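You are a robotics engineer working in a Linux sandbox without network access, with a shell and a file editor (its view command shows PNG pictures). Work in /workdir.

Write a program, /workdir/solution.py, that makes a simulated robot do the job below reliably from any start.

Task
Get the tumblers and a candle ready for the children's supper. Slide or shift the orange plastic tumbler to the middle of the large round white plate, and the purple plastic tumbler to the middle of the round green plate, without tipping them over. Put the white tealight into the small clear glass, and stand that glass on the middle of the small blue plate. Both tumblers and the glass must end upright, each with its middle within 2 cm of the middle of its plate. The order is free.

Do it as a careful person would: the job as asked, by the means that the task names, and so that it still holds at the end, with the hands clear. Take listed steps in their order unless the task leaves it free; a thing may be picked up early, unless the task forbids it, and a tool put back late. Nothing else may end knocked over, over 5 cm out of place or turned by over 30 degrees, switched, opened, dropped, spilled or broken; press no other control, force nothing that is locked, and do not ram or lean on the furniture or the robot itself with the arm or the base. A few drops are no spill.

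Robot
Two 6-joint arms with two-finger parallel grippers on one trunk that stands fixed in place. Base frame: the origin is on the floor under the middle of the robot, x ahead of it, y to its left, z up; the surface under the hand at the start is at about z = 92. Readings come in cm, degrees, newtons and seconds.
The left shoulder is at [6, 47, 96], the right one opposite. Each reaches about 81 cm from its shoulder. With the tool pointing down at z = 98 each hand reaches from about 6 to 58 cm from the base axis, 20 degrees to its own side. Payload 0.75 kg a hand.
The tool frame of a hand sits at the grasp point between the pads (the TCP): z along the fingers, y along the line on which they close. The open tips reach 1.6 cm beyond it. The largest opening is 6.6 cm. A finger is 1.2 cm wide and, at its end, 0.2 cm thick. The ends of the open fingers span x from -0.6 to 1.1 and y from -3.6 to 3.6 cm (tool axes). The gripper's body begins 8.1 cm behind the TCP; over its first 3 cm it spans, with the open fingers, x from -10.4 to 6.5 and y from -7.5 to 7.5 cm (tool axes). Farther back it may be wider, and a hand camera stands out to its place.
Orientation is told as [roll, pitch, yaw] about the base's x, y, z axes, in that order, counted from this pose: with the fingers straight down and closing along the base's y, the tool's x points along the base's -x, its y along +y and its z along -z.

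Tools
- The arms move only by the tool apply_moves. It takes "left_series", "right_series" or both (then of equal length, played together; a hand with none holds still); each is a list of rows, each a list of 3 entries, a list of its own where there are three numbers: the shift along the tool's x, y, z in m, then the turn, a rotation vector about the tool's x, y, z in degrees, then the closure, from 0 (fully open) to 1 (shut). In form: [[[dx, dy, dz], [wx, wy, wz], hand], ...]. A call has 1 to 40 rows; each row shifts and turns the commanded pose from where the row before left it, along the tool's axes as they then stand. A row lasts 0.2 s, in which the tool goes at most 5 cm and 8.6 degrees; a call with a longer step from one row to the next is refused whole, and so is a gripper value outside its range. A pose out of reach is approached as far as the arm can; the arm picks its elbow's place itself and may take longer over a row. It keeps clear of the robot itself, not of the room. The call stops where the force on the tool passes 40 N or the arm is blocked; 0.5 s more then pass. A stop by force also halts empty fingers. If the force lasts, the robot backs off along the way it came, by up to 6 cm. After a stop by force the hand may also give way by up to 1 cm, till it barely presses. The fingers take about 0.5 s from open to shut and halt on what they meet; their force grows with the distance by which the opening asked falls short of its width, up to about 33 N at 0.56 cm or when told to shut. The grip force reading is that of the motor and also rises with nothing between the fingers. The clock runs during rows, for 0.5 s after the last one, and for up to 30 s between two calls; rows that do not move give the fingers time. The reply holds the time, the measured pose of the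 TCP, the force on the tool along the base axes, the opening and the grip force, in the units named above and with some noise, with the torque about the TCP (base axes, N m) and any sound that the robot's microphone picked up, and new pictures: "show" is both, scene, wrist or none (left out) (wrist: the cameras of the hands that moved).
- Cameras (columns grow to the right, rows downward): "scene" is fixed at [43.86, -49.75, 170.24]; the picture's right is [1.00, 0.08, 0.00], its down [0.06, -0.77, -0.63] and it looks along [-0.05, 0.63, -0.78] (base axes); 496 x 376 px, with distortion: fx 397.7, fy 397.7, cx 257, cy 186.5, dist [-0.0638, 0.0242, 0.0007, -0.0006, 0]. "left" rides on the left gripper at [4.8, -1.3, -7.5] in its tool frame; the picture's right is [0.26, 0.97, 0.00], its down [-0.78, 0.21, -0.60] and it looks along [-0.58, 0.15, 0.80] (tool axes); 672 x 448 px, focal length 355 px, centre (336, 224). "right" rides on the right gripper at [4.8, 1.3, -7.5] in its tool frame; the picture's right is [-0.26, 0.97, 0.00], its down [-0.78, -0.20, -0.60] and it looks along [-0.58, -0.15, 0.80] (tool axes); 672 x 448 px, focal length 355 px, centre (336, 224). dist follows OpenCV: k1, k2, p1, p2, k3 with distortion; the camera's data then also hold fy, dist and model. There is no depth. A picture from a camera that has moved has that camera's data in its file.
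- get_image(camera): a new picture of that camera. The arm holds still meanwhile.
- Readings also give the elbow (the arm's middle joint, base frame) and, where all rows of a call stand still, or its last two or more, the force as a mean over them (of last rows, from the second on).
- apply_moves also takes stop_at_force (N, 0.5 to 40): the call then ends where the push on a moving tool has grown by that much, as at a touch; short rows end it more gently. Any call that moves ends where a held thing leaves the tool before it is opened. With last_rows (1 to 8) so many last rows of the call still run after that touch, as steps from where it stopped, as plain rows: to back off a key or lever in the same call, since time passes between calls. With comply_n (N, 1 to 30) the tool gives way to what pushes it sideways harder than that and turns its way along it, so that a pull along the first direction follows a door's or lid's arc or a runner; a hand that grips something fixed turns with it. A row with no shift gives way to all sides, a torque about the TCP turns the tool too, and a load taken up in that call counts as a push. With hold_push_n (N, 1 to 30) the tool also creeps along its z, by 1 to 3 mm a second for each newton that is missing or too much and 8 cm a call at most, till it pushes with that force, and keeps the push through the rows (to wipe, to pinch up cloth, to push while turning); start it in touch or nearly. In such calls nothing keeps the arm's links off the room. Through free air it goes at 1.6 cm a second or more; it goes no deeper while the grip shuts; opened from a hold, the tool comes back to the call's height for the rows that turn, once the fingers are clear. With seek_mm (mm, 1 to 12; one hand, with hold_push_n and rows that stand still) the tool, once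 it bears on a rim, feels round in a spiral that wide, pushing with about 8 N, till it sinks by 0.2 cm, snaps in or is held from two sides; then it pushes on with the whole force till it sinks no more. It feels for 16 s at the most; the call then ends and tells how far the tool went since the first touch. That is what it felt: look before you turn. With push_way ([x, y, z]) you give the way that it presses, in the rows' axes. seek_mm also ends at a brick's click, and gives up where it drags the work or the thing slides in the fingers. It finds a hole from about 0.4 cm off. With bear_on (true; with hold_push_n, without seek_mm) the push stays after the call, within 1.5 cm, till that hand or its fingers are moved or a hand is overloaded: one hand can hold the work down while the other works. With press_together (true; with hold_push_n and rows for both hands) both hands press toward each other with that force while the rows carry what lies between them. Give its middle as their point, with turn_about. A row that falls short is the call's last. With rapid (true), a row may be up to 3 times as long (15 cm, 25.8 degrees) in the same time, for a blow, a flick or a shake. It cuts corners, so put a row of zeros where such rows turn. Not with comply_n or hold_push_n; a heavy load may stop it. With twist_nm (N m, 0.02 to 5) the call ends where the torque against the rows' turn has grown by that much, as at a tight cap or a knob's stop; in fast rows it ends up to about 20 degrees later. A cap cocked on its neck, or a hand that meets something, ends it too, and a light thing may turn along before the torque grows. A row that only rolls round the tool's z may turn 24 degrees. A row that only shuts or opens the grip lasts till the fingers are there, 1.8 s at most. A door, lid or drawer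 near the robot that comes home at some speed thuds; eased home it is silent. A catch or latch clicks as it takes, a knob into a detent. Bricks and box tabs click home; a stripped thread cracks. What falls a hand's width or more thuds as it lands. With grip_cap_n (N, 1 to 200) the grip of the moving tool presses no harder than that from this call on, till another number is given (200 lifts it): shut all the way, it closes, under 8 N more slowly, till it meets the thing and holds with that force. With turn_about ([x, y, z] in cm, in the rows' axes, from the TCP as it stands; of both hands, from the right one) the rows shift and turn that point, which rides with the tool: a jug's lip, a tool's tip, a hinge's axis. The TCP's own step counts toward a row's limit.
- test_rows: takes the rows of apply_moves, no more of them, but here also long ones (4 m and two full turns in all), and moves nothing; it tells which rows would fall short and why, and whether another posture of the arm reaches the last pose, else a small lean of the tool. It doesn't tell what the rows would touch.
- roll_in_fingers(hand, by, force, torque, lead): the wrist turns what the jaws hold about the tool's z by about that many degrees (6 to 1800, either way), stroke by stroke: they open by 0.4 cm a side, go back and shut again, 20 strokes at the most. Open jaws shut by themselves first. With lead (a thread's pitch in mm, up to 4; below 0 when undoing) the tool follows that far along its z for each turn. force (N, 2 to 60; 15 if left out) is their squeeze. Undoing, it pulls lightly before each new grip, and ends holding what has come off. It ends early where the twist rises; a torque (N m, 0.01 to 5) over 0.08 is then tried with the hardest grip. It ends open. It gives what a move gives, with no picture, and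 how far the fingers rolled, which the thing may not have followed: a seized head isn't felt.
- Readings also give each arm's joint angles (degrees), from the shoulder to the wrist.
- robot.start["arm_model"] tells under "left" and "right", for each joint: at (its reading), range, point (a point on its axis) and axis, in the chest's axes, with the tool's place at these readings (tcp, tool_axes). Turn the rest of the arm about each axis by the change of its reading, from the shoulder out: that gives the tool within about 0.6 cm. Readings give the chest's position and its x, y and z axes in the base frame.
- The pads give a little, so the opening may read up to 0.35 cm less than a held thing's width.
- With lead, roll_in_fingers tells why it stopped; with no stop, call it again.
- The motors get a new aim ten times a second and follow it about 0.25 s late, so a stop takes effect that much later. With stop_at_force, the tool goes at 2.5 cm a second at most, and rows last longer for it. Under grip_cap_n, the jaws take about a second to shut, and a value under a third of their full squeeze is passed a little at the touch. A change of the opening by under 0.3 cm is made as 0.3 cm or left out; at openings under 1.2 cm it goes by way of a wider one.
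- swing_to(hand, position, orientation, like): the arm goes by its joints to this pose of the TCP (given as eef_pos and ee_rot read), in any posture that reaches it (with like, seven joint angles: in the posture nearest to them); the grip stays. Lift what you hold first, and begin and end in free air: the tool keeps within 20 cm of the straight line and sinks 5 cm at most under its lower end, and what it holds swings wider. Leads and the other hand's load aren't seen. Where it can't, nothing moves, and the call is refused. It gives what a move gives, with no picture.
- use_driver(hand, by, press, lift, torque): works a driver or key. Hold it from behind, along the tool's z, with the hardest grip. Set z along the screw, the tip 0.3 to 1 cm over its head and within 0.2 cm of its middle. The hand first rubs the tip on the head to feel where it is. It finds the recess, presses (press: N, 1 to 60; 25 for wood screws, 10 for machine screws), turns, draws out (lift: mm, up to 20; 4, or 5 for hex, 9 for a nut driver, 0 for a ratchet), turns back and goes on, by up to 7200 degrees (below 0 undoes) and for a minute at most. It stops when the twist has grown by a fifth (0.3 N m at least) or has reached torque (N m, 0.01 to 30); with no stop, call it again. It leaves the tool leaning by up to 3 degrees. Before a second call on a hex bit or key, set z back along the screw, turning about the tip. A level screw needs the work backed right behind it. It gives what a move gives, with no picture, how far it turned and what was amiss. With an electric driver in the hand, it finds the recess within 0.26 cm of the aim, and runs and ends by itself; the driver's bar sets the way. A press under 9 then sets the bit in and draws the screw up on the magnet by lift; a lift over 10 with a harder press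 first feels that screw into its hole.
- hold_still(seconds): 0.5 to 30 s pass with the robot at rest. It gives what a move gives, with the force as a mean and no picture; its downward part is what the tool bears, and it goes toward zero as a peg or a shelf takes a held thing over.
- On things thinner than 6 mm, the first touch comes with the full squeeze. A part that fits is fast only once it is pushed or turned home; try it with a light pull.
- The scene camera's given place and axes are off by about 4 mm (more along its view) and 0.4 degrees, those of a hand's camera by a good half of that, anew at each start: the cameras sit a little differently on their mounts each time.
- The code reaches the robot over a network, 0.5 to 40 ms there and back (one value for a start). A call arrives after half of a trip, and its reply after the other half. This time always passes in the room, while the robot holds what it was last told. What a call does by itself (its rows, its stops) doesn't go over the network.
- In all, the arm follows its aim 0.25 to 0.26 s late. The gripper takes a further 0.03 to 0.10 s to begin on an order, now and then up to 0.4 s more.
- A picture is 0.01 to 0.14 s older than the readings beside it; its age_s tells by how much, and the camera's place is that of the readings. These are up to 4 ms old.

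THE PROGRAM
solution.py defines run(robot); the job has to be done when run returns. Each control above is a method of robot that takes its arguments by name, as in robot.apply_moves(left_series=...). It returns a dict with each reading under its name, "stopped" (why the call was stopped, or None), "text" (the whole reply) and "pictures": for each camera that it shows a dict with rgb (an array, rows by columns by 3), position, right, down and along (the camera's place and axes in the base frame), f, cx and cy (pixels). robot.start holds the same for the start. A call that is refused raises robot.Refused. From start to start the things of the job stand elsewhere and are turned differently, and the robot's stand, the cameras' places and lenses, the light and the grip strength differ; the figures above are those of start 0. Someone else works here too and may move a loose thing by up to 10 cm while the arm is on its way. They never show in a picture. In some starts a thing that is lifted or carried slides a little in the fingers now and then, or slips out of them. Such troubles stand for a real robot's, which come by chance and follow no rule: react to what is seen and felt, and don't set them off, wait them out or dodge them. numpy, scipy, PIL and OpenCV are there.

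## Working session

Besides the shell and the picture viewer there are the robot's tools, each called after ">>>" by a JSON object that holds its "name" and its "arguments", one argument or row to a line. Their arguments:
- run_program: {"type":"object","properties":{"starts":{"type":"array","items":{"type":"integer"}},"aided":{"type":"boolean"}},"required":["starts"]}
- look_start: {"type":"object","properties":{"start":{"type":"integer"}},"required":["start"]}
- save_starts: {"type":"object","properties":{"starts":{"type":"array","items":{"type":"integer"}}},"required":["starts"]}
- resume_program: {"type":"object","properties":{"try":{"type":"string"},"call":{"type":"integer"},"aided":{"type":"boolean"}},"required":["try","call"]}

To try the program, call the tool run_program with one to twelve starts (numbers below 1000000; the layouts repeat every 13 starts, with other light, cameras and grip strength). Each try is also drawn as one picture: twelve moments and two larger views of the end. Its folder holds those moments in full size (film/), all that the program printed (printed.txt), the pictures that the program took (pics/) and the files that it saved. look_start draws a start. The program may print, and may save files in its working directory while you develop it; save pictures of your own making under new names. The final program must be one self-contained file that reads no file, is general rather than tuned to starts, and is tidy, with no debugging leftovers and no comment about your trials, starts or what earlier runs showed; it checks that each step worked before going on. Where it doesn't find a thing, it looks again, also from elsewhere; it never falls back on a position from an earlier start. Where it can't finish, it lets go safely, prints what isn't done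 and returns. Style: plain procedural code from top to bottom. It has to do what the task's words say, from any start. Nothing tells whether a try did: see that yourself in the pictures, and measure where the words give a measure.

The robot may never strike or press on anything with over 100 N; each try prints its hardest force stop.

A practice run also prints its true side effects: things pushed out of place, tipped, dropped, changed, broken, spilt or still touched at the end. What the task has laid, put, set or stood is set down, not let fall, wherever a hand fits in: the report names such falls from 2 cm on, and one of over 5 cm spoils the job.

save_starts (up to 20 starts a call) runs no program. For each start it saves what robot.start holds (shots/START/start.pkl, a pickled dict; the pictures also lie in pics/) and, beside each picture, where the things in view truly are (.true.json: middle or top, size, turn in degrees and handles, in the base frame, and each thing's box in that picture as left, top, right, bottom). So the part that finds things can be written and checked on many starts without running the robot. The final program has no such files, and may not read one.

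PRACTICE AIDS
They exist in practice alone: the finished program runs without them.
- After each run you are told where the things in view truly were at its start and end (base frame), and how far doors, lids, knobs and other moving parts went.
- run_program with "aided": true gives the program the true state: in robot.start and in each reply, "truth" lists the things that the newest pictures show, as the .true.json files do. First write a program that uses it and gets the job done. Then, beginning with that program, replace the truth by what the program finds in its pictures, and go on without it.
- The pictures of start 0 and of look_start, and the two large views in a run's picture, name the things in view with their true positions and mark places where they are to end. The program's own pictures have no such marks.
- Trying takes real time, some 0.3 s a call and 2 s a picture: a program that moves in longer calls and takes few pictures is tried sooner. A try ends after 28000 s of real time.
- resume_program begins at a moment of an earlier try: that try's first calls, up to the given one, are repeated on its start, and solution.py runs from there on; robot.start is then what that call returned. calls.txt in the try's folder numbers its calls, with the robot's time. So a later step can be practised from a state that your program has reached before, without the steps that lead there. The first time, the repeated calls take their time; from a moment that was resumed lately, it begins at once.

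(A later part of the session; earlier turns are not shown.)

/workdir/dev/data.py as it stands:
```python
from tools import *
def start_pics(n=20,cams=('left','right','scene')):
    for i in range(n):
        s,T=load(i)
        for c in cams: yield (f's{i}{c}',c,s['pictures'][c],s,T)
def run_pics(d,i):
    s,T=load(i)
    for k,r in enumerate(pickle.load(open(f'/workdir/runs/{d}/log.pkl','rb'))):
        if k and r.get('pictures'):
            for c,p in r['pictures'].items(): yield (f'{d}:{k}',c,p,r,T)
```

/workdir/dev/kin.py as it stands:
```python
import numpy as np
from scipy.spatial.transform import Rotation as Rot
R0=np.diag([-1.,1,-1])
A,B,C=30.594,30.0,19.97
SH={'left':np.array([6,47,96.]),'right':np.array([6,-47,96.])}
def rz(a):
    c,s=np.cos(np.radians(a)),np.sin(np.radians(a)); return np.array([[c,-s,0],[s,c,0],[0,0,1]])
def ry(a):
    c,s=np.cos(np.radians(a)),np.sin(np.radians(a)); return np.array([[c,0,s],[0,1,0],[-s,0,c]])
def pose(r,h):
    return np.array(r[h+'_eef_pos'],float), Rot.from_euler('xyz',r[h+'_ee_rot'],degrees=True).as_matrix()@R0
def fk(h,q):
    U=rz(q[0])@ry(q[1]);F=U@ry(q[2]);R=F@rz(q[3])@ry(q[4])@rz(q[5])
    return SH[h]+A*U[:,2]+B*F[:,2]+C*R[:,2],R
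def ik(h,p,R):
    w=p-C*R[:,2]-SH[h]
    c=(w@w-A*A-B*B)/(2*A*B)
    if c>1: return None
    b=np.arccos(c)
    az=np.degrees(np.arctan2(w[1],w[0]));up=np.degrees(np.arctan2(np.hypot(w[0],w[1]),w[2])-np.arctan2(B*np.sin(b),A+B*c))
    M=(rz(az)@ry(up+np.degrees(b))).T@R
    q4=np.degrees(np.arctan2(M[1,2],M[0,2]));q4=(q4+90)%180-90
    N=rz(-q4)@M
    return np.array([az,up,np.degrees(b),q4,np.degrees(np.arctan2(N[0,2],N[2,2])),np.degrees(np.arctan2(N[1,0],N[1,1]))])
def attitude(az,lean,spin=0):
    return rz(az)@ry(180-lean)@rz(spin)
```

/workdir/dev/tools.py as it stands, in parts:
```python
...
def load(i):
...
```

View /workdir/start0/pics/000_scene.png

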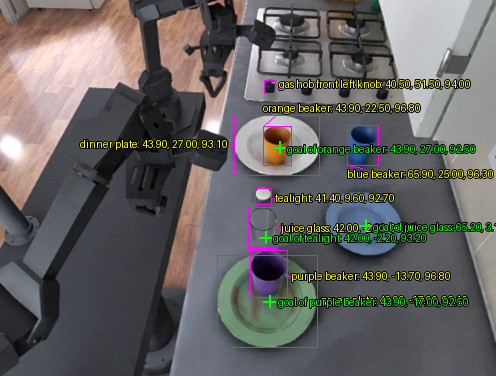

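View /workdir/start0/pics/000_right.png

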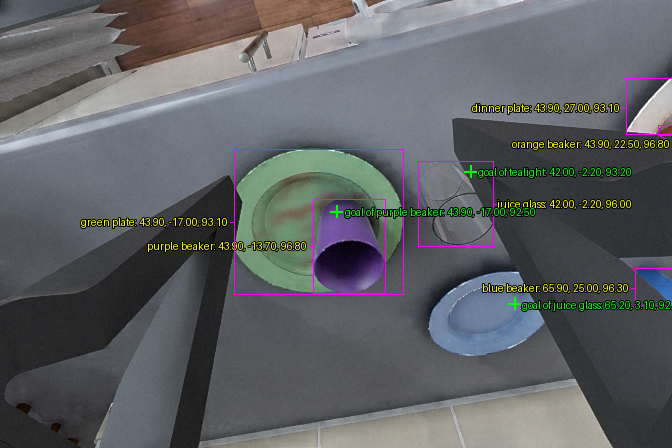

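```bash
cd /workdir/dev; cat > t6.py <<'E'
from data import *
import kin
from kin import rz,ry,SH
np.set_printoptions(suppress=True,precision=2,linewidth=200)
for d in('002_start0','003_start3','003_start16'):
    try: L=pickle.load(open(f'../runs/{d}/log.pkl','rb'))
    except Exception as e: print(d,e); continue
    prev={}
    print(d)
    for r in L[1:]:
        if 'hand' not in r: continue
        h=r['hand'];j=r[h+'_joint angles'];s=1 if h=='right' else -1
        q=np.array([s*j[0],j[1]+11.31,j[3]-11.31,j[4]*s,j[5],j[6]*s]);c=r['cmd'][h]
        if h in prev and d!='002_start0':
            lead=(c-q+180)%360-180
            print(h[0],'q',q.round(0)[[1,2,4]],'dq',(q-prev[h]).round(1),'lead',lead.round(2),'reach',round(np.hypot(*(kin.fk(h,q)[0]-SH[h])[:2])))
        prev[h]=q
E
python t6.py; cd ..; python - <<'E'
import sys; sys.path.insert(0,'dev')
from tools import *
for i in range(13):
    s,T=load(i); print(i,{k:v[:2].round(0).tolist() for k,v in T.items()}, np.round(s['left_eef_pos']),np.round(s['right_eef_pos']))
E
```

```text
002_start0
003_start3
r q [ 8. 67. 97.] dq [0.3 0.  1.2 1.1 0.3 0.1] lead [ 0.57 -0.01  0.33 -0.1   0.39  0.6 ] reach 36
r q [ 8. 68. 97.] dq [0.7 0.1 0.2 0.  0.3 0.7] lead [0.07 0.09 0.33 0.1  0.29 0.1 ] reach 36
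r q [ 8. 68. 97.] dq [0.  0.  0.  0.  0.4 0.1] lead [0.27 0.29 0.53 0.3  0.09 0.2 ] reach 36
r q [ 8. 68. 97.] dq [0. 0. 0. 0. 0. 0.] lead [0.27 0.29 0.53 0.3  0.09 0.2 ] reach 36
r q [ 8. 68. 97.] dq [0.  0.  0.1 0.  0.  0. ] lead [-0.03 -0.01  0.13  0.   -0.21 -0.1 ] reach 36
r q [ 8. 68. 97.] dq [-0.5 -0.1 -0.1  0.   0.  -0.5] lead [ 0.17 -0.21 -0.07 -0.3  -0.51  0.1 ] reach 36
r q [ 8. 68. 97.] dq [ 0.   0.   0.  -0.5 -0.2 -0.1] lead [-0.13 -0.51 -0.37 -0.1  -0.61 -0.1 ] reach 36
r q [ 8. 67. 97.] dq [-0.4  0.  -0.1 -0.1 -0.5 -0.5] lead [-0.03 -0.81 -0.57 -0.3  -0.41  0.1 ] reach 36
r q [ 8. 67. 96.] dq [-0.2 -0.3 -0.2 -0.5 -0.4 -0.3] lead [-0.13 -0.81 -0.67 -0.1  -0.31  0.1 ] reach 36
r q [ 8. 67. 96.] dq [-0.4 -0.2 -0.5 -0.2 -0.1 -0.4] lead [-0.03 -0.91 -0.47 -0.2  -0.51  0.2 ] reach 36
r q [ 8. 66. 96.] dq [-0.3 -0.1 -0.5 -0.2 -0.2 -0.1] lead [-0.03 -1.11 -0.27 -0.3  -0.61  0.  ] reach 36
r q [ 7. 66. 96.] dq [ 0.  -0.2  0.  -0.1 -0.3 -0.2] lead [-0.03 -0.91 -0.27 -0.2  -0.31  0.2 ] reach 36
r q [ 9. 69. 98.] dq [2.8 1.3 2.4 2.7 2.4 3. ] lead [0.17 0.79 0.33 0.1  0.29 0.2 ] reach 35
r q [ 9. 69. 98.] dq [0.  0.1 0.1 0.  0.1 0. ] lead [0.17 0.69 0.23 0.1  0.19 0.2 ] reach 35
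r q [ 7. 67. 96.] dq [-2.8 -1.9 -1.5 -2.6 -2.5 -2.9] lead [-0.03 -0.41 -1.27 -0.3  -0.31  0.1 ] reach 36
r q [ 7. 67. 96.] dq [-0.1  0.  -0.2  0.   0.  -0.1] lead [ 0.07 -0.41 -1.07 -0.3  -0.31  0.2 ] reach 36
r q [ -7.  79. 104.] dq [ -0.9 -14.3  11.6   0.2   7.8   0.8] lead [-0.15 -0.13  0.24  0.2   0.09  0.1 ] reach 26
r q [ -7.  79. 104.] dq [-0.3  0.   0.1  0.3  0.1 59.6] lead [ 0.15 -0.13  0.14 -0.1  -0.01  0.5 ] reach 26
r q [21. 49. 96.] dq [ 10.7  27.9 -30.1  -0.3  -7.5 -59.2] lead [-0.07  0.38 -0.49  0.2  -0.19 -0.3 ] reach 44
r q [20. 65. 86.] dq [-11.2  -0.5  16.7   0.3 -10.4  -0.4] lead [ 0.04 -1.34  0.82 -0.1  -0.57  0.1 ] reach 43
r q [20. 66. 85.] dq [  0.   -0.2   0.6  -0.1  -0.4 -60. ] lead [ 0.04 -1.14  0.22  0.   -0.17  0.1 ] reach 43
r q [20. 64. 86.] dq [11.1  0.4 -2.1 -0.1  0.6 60. ] lead [ 0.03  0.44 -0.35  0.1  -0.09  0.1 ] reach 44
r q [ 13.  74. 103.] dq [-1.8 -7.  10.  -0.1 17.3  0.2] lead [-0.33 -0.88  0.38  0.2   0.2  -0.1 ] reach 33
r q [-4. 89. 66.] dq [-13.5 -16.9  14.7   0.4 -37.4  -0.4] lead [ 0.06 -0.66  0.42 -0.2  -0.47  0.3 ] reach 38
r q [-4. 89. 66.] dq [-0.1 -0.1  0.2  0.1 -0.2 89.7] lead [ 0.16 -0.56  0.22 -0.3  -0.27  0.6 ] reach 38
r q [ 4. 81. 66.] dq [-8.3  7.6 -7.9  6.9  0.5 35.9] lead [-0.04  0.96 -1.03 -0.1   0.08  0.46] reach 42
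r q [ 8. 77. 68.] dq [-3.   3.8 -4.3  3.5  1.4 33.5] lead [ 0.15  0.72 -0.71 -0.39  0.03  0.33] reach 43
r q [22. 65. 61.] dq [  7.4  13.9 -11.7   1.7  -6.3  -0.7] lead [ 0.1   0.59 -0.84  0.   -0.27 -0.04] reach 52
r q [18. 60. 58.] dq [-1.7 -3.8 -5.1  6.3 -3.3 -2.2] lead [-0.1  -1.   -1.04  0.21  0.04 -0.07] reach 53
r q [35. 42. 57.] dq [ -4.   16.9 -17.3   0.   -1.1   0. ] lead [ 0.2   0.44 -0.62 -0.45 -0.6   0.64] reach 61
r q [47. 34. 49.] dq [-2.6 12.5 -8.7  3.4 -7.9 -2.3] lead [ 0.09 -0.03  0.26 -0.19 -1.26 -0.34] reach 67
r q [46. 43. 46.] dq [ -0.7  -1.5   9.7   9.2  -3.4 -12.5] lead [ 0.13 -2.29  0.9  -0.23 -0.81 -0.12] reach 66
r q [10. 77. 38.] dq [ -5.4 -35.5  33.1   5.6  -7.9  -2.2] lead [ 0.42 -1.57  0.7  -0.83 -0.96  0.71] reach 52
r q [ 3. 69. 59.] dq [ -2.9  -7.3  -7.1 -13.5  21.1  14.4] lead [ 0.71 -1.02 -0.5  -1.07 -0.14  0.72] reach 45
r q [34. 37. 58.] dq [ 24.4  30.8 -32.5  -3.6  -0.3   3.9] lead [ 0.17  0.72 -1.18 -0.21 -0.24  0.16] reach 61
r q [ 5. 82. 69.] dq [-22.7 -28.7  45.5 -10.5  10.9   1.8] lead [ 0.57 -0.76  0.33 -0.9   0.13  0.79] reach 41
r q [17. 63. 76.] dq [ 26.3  12.3 -19.3  -1.4   6.6   2.2] lead [ 0.29  0.55 -0.48 -0.07 -0.14  0.25] reach 47
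r q [-24.  90.  91.] dq [-45.3 -41.5  27.    2.9  15.1  -3.6] lead [ 1.08 -0.42  0.3  -1.05  0.07  0.96] reach 23
l q [  6.  66. 103.] dq [-37.7  16.1 -11.6   0.5  -0.3  -0.5] lead [ 0.63  0.57 -1.11 -0.8   0.14  0.5 ] reach 33
l q [  7.  65. 104.] dq [  0.1   0.7  -1.   -0.2   0.3 -59.5] lead [ 0.53 -0.13 -0.11 -0.6  -0.16  0.  ] reach 34
l q [25. 43. 98.] dq [ -4.6  18.7 -22.6   0.   -5.5  59.8] lead [ 0.21 -0.18 -0.4  -0.6  -0.42  0.2 ] reach 46
l q [26. 56. 88.] dq [ 8.8  0.4 13.6  0.2 -9.8  0.1] lead [ 0.4  -0.7   1.29 -0.8  -0.79  0.1 ] reach 46
l q [26. 57. 88.] dq [ 0.1  0.   0.9  0.  -0.5 59.6] lead [ 0.3  -0.7   0.39 -0.8  -0.29  0.5 ] reach 46
l q [37. 40. 88.] dq [-13.3  11.7 -17.   -0.1   0.6 -59.3] lead [ 0.05 -0.35 -0.34 -0.7  -0.21 -0.2 ] reach 53
l q [-3. 89. 66.] dq [ 20.5 -40.3  48.6   0.3 -22.9  -0.8] lead [ 0.74 -1.36  0.22 -1.   -0.17  0.6 ] reach 38
l q [-3. 89. 66.] dq [  0.4  -0.1   0.2  -0.2   0.  -89.9] lead [ 0.34 -1.26  0.02 -0.8  -0.17  0.5 ] reach 38
l q [13. 70. 67.] dq [  1.   16.5 -18.7  -6.7   1.8 -36.1] lead [ 0.53  0.02 -0.49 -0.93  0.23  0.26] reach 47
l q [21. 60. 70.] dq [  0.1   7.5  -9.9  -3.1   3.  -33.9] lead [ 0.45  0.22 -0.64 -0.75  0.4   0.04] reach 50
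l q [33. 48. 67.] dq [ -2.5  12.5 -12.5  -1.8  -3.7   0.4] lead [ 0.05 -0.28 -0.11 -0.8  -0.63  0.35] reach 57
l q [31. 43. 63.] dq [ 1.5 -2.9 -4.7 -6.3 -4.   1.9] lead [ 0.2  -2.48 -0.36 -0.42 -0.51 -0.01] reach 58
l q [36. 41. 57.] dq [ 9.4  5.  -2.1 -0.2 -5.5  1.3] lead [ 0.4  -0.46  0.78 -0.95 -0.9   0.36] reach 61
l q [50. 29. 50.] dq [ -0.6  14.7 -11.7  -3.1  -7.3   2.4] lead [-0.07 -0.56  0.11 -0.8  -0.34  0.19] reach 68
l q [10. 77. 37.] dq [  9.1 -39.9  47.5 -14.9 -12.7  14.7] lead [ 0.38 -1.77  0.4  -0.77 -0.46  0.19] reach 52
l q [12. 57. 59.] dq [ -8.6   2.  -19.6  15.5  21.9 -16.5] lead [ 0.3   0.64 -1.01 -1.02  0.54  0.24] reach 50
l q [45. 28. 56.] dq [-18.8  33.  -29.    0.3  -3.   -0.1] lead [-0.45 -1.04  0.89 -0.37 -1.11 -0.16] reach 66
003_start16
r q [ 8. 67. 97.] dq [ 0.5 -0.1  1.   0.9  0.4  0.4] lead [ 0.37 -0.01  0.63  0.1   0.09  0.4 ] reach 36
r q [ 8. 67. 98.] dq [0.3 0.  0.1 0.1 0.6 0.3] lead [ 0.27  0.19  0.73  0.2  -0.31  0.3 ] reach 36
r q [ 8. 67. 98.] dq [0.1 0.1 0.2 0.4 0.  0.2] lead [ 0.37  0.29  0.73  0.   -0.11  0.3 ] reach 36
r q [ 8. 67. 98.] dq [0.  0.  0.1 0.1 0.  0.1] lead [ 0.37  0.29  0.63 -0.1  -0.11  0.2 ] reach 36
r q [ 8. 67. 98.] dq [ 0.1  0.   0.  -0.5  0.   0. ] lead [-0.03 -0.01  0.33  0.1  -0.41 -0.1 ] reach 36
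r q [ 8. 67. 98.] dq [-0.2  0.  -0.1 -0.1  0.  -0.2] lead [-0.13 -0.31  0.13 -0.1  -0.71 -0.2 ] reach 36
r q [ 8. 67. 97.] dq [-0.4  0.   0.  -0.1 -0.6 -0.4] lead [-0.03 -0.61 -0.17 -0.3  -0.41 -0.1 ] reach 36
r q [ 8. 67. 97.] dq [-0.4 -0.1  0.  -0.2 -0.4 -0.5] lead [ 0.07 -0.81 -0.47 -0.4  -0.31  0.1 ] reach 36
r q [ 8. 67. 96.] dq [-0.3 -0.1 -0.1 -0.5 -0.2 -0.3] lead [ 0.07 -1.01 -0.67 -0.2  -0.41  0.1 ] reach 36
r q [ 8. 67. 96.] dq [-0.1 -0.4 -0.2 -0.1 -0.6 -0.1] lead [-0.13 -0.91 -0.77 -0.4  -0.11 -0.1 ] reach 36
r q [ 7. 67. 96.] dq [-0.3 -0.3 -0.4 -0.5 -0.1 -0.5] lead [-0.13 -0.91 -0.67 -0.2  -0.31  0.1 ] reach 36
r q [ 7. 67. 96.] dq [0. 0. 0. 0. 0. 0.] lead [-0.13 -0.91 -0.67 -0.2  -0.31  0.1 ] reach 36
r q [ 9. 69. 98.] dq [2.7 1.4 2.  2.7 2.3 3.1] lead [0.17 0.69 0.33 0.1  0.39 0.  ] reach 36
r q [ 9. 69. 98.] dq [0.1 0.  0.1 0.  0.  0.1] lead [ 0.07  0.69  0.23  0.1   0.39 -0.1 ] reach 36
r q [ 8. 66. 96.] dq [-2.7 -1.2 -2.3 -2.8 -2.  -2.9] lead [-0.23 -1.11 -0.47 -0.1  -0.61 -0.2 ] reach 36
r q [ 8. 66. 96.] dq [-0.1  0.  -0.1  0.  -0.1  0. ] lead [-0.13 -1.11 -0.37 -0.1  -0.51 -0.2 ] reach 36
r q [ -7.  79. 103.] dq [ -1.2 -14.5  12.2   0.6   7.4   0.4] lead [-0.05 -0.63  0.34  0.    0.29  0.1 ] reach 27
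r q [ -7.  79. 104.] dq [-0.1 -0.2  0.3  0.1  0.2 59.7] lead [ 0.05 -0.43  0.04 -0.1   0.09  0.4 ] reach 26
r q [20. 49. 96.] dq [ 10.5  27.5 -30.2  -0.3  -7.2 -59.4] lead [ 0.03  0.48 -0.49  0.2  -0.39 -0.2 ] reach 44
r q [20. 66. 85.] dq [-10.8  -0.2  17.    0.3 -10.9  -0.2] lead [-0.26 -1.54  0.52 -0.1  -0.27  0.  ] reach 44
r q [20. 66. 85.] dq [ -0.2  -0.3   0.3  -0.1  -0.2 -59.6] lead [-0.06 -1.24  0.22  0.   -0.07 -0.4 ] reach 43
r q [21. 64. 86.] dq [11.   0.6 -2.3 -0.1  0.6 59.2] lead [ 0.03  0.14 -0.15  0.1   0.01  0.4 ] reach 44
r q [ 14.  73. 103.] dq [-1.9 -6.9  9.8  0.2 17.4  0.4] lead [-0.23 -1.28  0.78 -0.1   0.2   0.  ] reach 34
r q [-3. 88. 66.] dq [-13.4 -17.   14.9   0.2 -37.2  -0.1] lead [ 0.06 -0.96  0.62 -0.3  -0.67  0.1 ] reach 38
r q [-4. 89. 66.] dq [-0.1 -0.2  0.3  0.  -0.3 90. ] lead [ 0.16 -0.76  0.32 -0.3  -0.37  0.1 ] reach 38
r q [ 4. 80. 66.] dq [-8.5  7.9 -8.4  7.   0.5 35.2] lead [ 0.16  0.46 -0.43 -0.2  -0.02  0.66] reach 42
r q [ 8. 77. 67.] dq [-2.8  3.5 -3.6  3.5  1.1 33.5] lead [ 0.15  0.52 -0.81 -0.49  0.23  0.53] reach 44
r q [22. 64. 62.] dq [  7.1  14.1 -12.6   1.8  -5.6  -0.6] lead [ 0.4   0.19 -0.04 -0.2  -0.77  0.06] reach 52
r q [18. 59. 58.] dq [-1.7 -3.6 -4.9  6.8 -3.2 -2.5] lead [ 0.2  -1.6  -0.44 -0.49 -0.56  0.33] reach 53
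r q [34. 43. 56.] dq [ -3.6  16.  -16.   -0.7  -2.3   0.8] lead [ 0.1   0.74 -1.32 -0.45 -0.    0.24] reach 61
r q [47. 36. 48.] dq [-2.6 12.2 -7.6  3.6 -8.7 -3.2] lead [-0.01  0.57 -1.54 -0.39  0.14  0.16] reach 67
r q [45. 44. 45.] dq [ -0.7  -1.3   8.9   9.   -2.7 -11.9] lead [ 0.03 -1.89 -0.1  -0.23 -0.11 -0.22] reach 66
r q [10. 77. 37.] dq [ -5.2 -35.5  32.7   5.2  -7.8  -1.7] lead [ 0.12 -1.17  0.1  -0.43 -0.36  0.11] reach 52
r q [ 3. 70. 58.] dq [ -2.9  -7.1  -7.1 -13.2  21.3  14. ] lead [ 0.41 -0.82 -1.1  -0.97  0.26  0.52] reach 45
r q [34. 37. 58.] dq [ 24.1  31.1 -33.   -3.7  -0.4   3.7] lead [ 0.17  0.62 -1.28 -0.01  0.26  0.16] reach 61
r q [ 5. 83. 69.] dq [-22.6 -28.4  45.7 -10.5  11.    1.8] lead [ 0.47 -1.16  0.03 -0.7   0.53  0.79] reach 41
r q [17. 64. 75.] dq [ 26.2  11.7 -19.   -1.3   6.5   2.3] lead [ 0.29  0.75 -1.08  0.03  0.36  0.15] reach 47
r q [-24.  90.  91.] dq [-45.3 -41.3  26.2   2.7  15.8  -3.5] lead [ 1.08 -0.42  0.5  -0.75 -0.13  0.76] reach 23
l q [  6.  65. 104.] dq [-37.8  16.7 -12.4   0.8   0.2  -0.4] lead [ 0.13 -0.03 -0.21 -0.8  -0.16  0.2 ] reach 34
l q [  6.  65. 104.] dq [ -0.3   0.   -0.1  -0.2   0.  -59.8] lead [ 0.43 -0.03 -0.11 -0.6  -0.16  0.  ] reach 34
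l q [25. 42. 98.] dq [ -4.7  18.8 -22.9   0.3  -5.3  59.9] lead [ 0.21 -0.18 -0.1  -0.9  -0.62  0.1 ] reach 46
l q [26. 57. 88.] dq [  8.9   0.4  14.6  -0.2 -10.4   0.1] lead [ 0.3  -0.7   0.59 -0.7  -0.39  0.  ] reach 46
l q [26. 57. 88.] dq [ 0.1  0.   0.3 -0.1 -0.1 59.5] lead [ 0.2  -0.7   0.29 -0.6  -0.29  0.5 ] reach 46
l q [38. 40. 89.] dq [-13.3  11.9 -17.6   0.    0.9 -59.2] lead [-0.05 -0.55  0.16 -0.6  -0.51 -0.3 ] reach 53
l q [-3. 89. 66.] dq [ 20.6 -40.3  48.9  -0.1 -23.   -0.5] lead [ 0.54 -1.56  0.42 -0.5  -0.37  0.2 ] reach 38
l q [-3. 89. 65.] dq [  0.3  -0.3   0.3   0.3  -0.3 -90.1] lead [ 0.24 -1.26  0.12 -0.8  -0.07  0.3 ] reach 38
l q [14. 70. 68.] dq [  1.1  16.6 -19.   -7.    2.4 -35.9] lead [ 0.33 -0.08 -0.09 -0.63 -0.27 -0.14] reach 47
l q [21. 60. 71.] dq [  0.    7.7 -10.1  -2.9   3.  -34.3] lead [ 0.35 -0.08 -0.04 -0.65 -0.1   0.04] reach 50
l q [33. 48. 66.] dq [ -2.6  11.8 -11.7  -1.5  -4.3   0.2] lead [ 0.05  0.12 -0.31 -1.   -0.53  0.55] reach 57
l q [31. 42. 63.] dq [ 1.2 -2.3 -5.8 -5.9 -3.5  1.8] lead [ 0.5  -2.68  0.54 -1.02 -0.91  0.29] reach 58
l q [35. 41. 57.] dq [ 9.9  4.3 -0.8 -1.2 -6.2  1.8] lead [ 0.2   0.04  0.38 -0.55 -0.6   0.16] reach 61
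l q [50. 29. 51.] dq [ -0.6  14.9 -12.2  -3.   -6.2   2.5] lead [-0.27 -0.26  0.21 -0.5  -1.14 -0.11] reach 68
l q [10. 76. 37.] dq [  8.8 -39.5  47.1 -14.1 -13.5  13.7] lead [ 0.48 -1.87  0.9  -1.27 -0.46  0.89] reach 52
l q [13. 56. 59.] dq [ -8.5   2.5 -19.9  15.   22.1 -16.1] lead [ 0.3   0.04 -0.21 -1.02  0.34  0.54] reach 51
l q [44. 31. 55.] dq [-19.1  31.  -25.8   0.3  -4.4   0.4] lead [-0.15  0.36 -1.51 -0.37  0.09 -0.36] reach 66
0 {'orange': [44.0, 22.0], 'white': [44.0, 27.0], 'purple': [44.0, -14.0], 'green': [44.0, -17.0], 'tealight': [41.0, 10.0], 'glass': [42.0, -2.0], 'blue': [65.0, 3.0], 'spare': [66.0, 25.0]} [ 30.  18. 119.] [ 26. -12. 119.]
1 {'orange': [42.0, -0.0], 'white': [42.0, 4.0], 'purple': [42.0, -36.0], 'green': [42.0, -40.0], 'tealight': [40.0, -12.0], 'glass': [30.0, -22.0], 'blue': [67.0, -24.0], 'spare': [64.0, 2.0]} [ 30.  47. 119.] [ 30. -39. 119.]
2 {'orange': [42.0, 17.0], 'white': [42.0, 22.0], 'purple': [42.0, -19.0], 'tealight': [28.0, -5.0], 'glass': [46.0, 4.0], 'blue': [69.0, -5.0], 'green': [42.0, -22.0], 'spare': [64.0, 20.0]} [ 26.  12. 119.] [ 27. -11. 119.]
3 {'orange': [42.0, 10.0], 'purple': [42.0, -26.0], 'tealight': [30.0, -13.0], 'glass': [46.0, -12.0], 'blue': [66.0, -7.0], 'green': [42.0, -29.0], 'white': [42.0, 15.0], 'spare': [64.0, 13.0]} [ 30.  47. 118.] [ 31. -18. 119.]
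4 {'orange': [42.0, 26.0], 'white': [42.0, 30.0], 'purple': [42.0, -10.0], 'tealight': [38.0, 15.0], 'glass': [30.0, 8.0], 'blue': [65.0, 10.0], 'green': [42.0, -14.0], 'spare': [64.0, 28.0]} [ 29.  20. 119.] [ 30. -47. 116.]
5 {'orange': [42.0, 28.0], 'white': [42.0, 33.0], 'purple': [42.0, -8.0], 'tealight': [27.0, 8.0], 'glass': [44.0, 13.0], 'blue': [66.0, 14.0], 'spare': [64.0, 31.0], 'green': [42.0, -11.0]} [ 31.  28. 119.] [ 30. -47. 116.]
6 {'orange': [42.0, 22.0], 'white': [42.0, 27.0], 'purple': [42.0, -14.0], 'green': [42.0, -17.0], 'tealight': [28.0, 8.0], 'glass': [28.0, -0.0], 'blue': [57.0, 4.0], 'spare': [64.0, 25.0]} [ 25.  14. 119.] [ 30. -47. 116.]
7 {'orange': [42.0, -2.0], 'white': [42.0, 3.0], 'purple': [42.0, -38.0], 'green': [42.0, -41.0], 'tealight': [29.0, -15.0], 'glass': [44.0, -24.0], 'blue': [58.0, -20.0], 'spare': [64.0, 1.0]} [ 30.  47. 119.] [ 26. -33. 119.]
8 {'orange': [39.0, -2.0], 'white': [39.0, 2.0], 'purple': [39.0, -39.0], 'green': [39.0, -42.0], 'tealight': [27.0, -22.0], 'glass': [39.0, -25.0], 'blue': [56.0, -22.0], 'spare': [61.0, 0.0]} [ 30.  47. 118.] [ 28. -32. 119.]
9 {'orange': [42.0, -1.0], 'white': [42.0, 4.0], 'purple': [42.0, -37.0], 'tealight': [35.0, -16.0], 'glass': [39.0, -24.0], 'blue': [57.0, -18.0], 'green': [42.0, -40.0], 'spare': [64.0, 2.0]} [ 30.  47. 118.] [ 30. -30. 119.]
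10 {'orange': [42.0, 8.0], 'purple': [42.0, -28.0], 'green': [42.0, -32.0], 'tealight': [33.0, -10.0], 'glass': [42.0, -16.0], 'blue': [68.0, -6.0], 'white': [42.0, 12.0], 'spare': [64.0, 10.0]} [ 30.  47. 118.] [ 27. -23. 119.]
11 {'orange': [47.0, 2.0], 'purple': [47.0, -34.0], 'green': [47.0, -38.0], 'tealight': [34.0, -15.0], 'glass': [41.0, -18.0], 'blue': [61.0, -16.0], 'white': [47.0, 6.0], 'spare': [69.0, 4.0]} [ 30.  47. 118.] [ 29. -30. 119.]
12 {'orange': [42.0, 2.0], 'white': [42.0, 7.0], 'purple': [42.0, -34.0], 'tealight': [34.0, -9.0], 'glass': [32.0, -16.0], 'blue': [66.0, -17.0], 'green': [42.0, -37.0], 'spare': [64.0, 5.0]} [ 30.  47. 118.] [ 31. -28. 119.]
```

```bash
cd /workdir; cp solution.py dev/collect.py; cat > solution.py <<'E'
import sys
sys.path.insert(0,'/workdir/dev')
from kin import *
def run(robot):
    for h in ('right','left'):
        p0,R0_=pose(robot.start,h); q0=ik(h,p0,R0_)
        def rows(qs):
            P=[(p0,R0_)]+[fk(h,q) for q in qs]
            return [[list(a[1].T@(b[0]-a[0])/100),list(Rot.from_matrix(a[1].T@b[1]).as_rotvec(degrees=True)),0] for a,b in zip(P,P[1:])]
        for q5 in ((-170,-155,-140,-125,-110,-90,-70,-40,0,40,70,90,110,125,140,155,170) if h=='right' else (-170,-140,-110,110,140,170)):
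            base=np.r_[0,10,50,0,80,q0[5]]
            qs=[base]+[np.r_[base[:5],q0[5]+(q5-q0[5])*f] for f in (.33,.66,1)]
            qs+=[np.r_[base[:4],a,q5] for a in range(82,128,2)]
            r=robot.test_rows(**{h+'_series':rows(qs)})
            print(h,q5,r['text'][:260].replace('\n',' '))
E
```

```text
(no output)
```

>>> {"name": "run_program", "arguments": {
  "starts": [0],
  "aided": true
}}

```text
start 0: the program ran to its end; ended at 0 s after 23 calls; force stops 0; side effects: none; picture: runs/004_start0/film.png
truly, at the start (base frame, cm): orange beaker middle [43.9, 22.5, 96.8], turned -90.0 degrees; plate5 top [43.9, 27.0, 92.5], turned -90.0 degrees; purple beaker middle [43.9, -13.7, 96.8], turned -90.0 degrees; dirty plate top [43.9, -17.0, 92.5], turned -90.0 degrees; tealight middle [41.4, 9.6, 92.7], turned 168.0 degrees; juice glass middle [42.0, -2.2, 96.0], turned -76.0 degrees; side plate4 top [65.2, 3.1, 92.5], turned -86.0 degrees; dinner plate middle [43.9, 27.0, 93.1], turned -90.0 degrees; green plate middle [43.9, -17.0, 93.1], turned -90.0 degrees; gas hob front left knob middle [40.5, 51.5, 94.0], turned to 0.0 degrees (shut 0.0, open 160.0); blue beaker middle [65.9, 25.0, 96.3], turned -90.0 degrees
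truly, at the end (base frame, cm): orange beaker middle [43.9, 22.5, 96.8], turned -90.0 degrees; plate5 top [43.9, 27.0, 92.5], turned -90.0 degrees; purple beaker middle [43.9, -13.7, 96.8], turned -90.0 degrees; dirty plate top [43.9, -17.0, 92.5], turned -90.0 degrees; tealight middle [41.4, 9.6, 92.7], turned 168.0 degrees; juice glass middle [42.0, -2.2, 96.0], turned -76.0 degrees; side plate4 top [65.2, 3.1, 92.5], turned -86.0 degrees; dinner plate middle [43.9, 27.0, 93.1], turned -90.0 degrees; green plate middle [43.9, -17.0, 93.1], turned -90.0 degrees; gas hob front left knob middle [40.5, 51.5, 94.0], turned to 0.0 degrees (shut 0.0, open 160.0); blue beaker middle [65.9, 25.0, 96.3], turned -90.0 degrees
truly, parts that move: gas hob front left knob turns from 0 (shut) to 160 (open) degrees: 0 at the start, 0 to 0 on the way, 0 at the end
right -170 every row is in reach
right -155 every row is in reach
right -140 every row is in reach
right -125 every row is in reach
right -110 every row is in reach
right -90 every row is in reach
right -70 every row is in reach
right -40 every row is in reach
right 0 every row is in reach
right 40 every row is in reach
right 70 every row is in reach
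right 90 every row is in reach
right 110 every row is in reach
right 125 every row is in reach
right 140 every row is in reach
right 155 every row is in reach
right 170 every row is in reach
left -170 every row is in reach
left -140 every row is in reach
left -110 every row is in reach
left 110 every row is in reach
left 140 every row is in reach
left 170 every row is in reach
```

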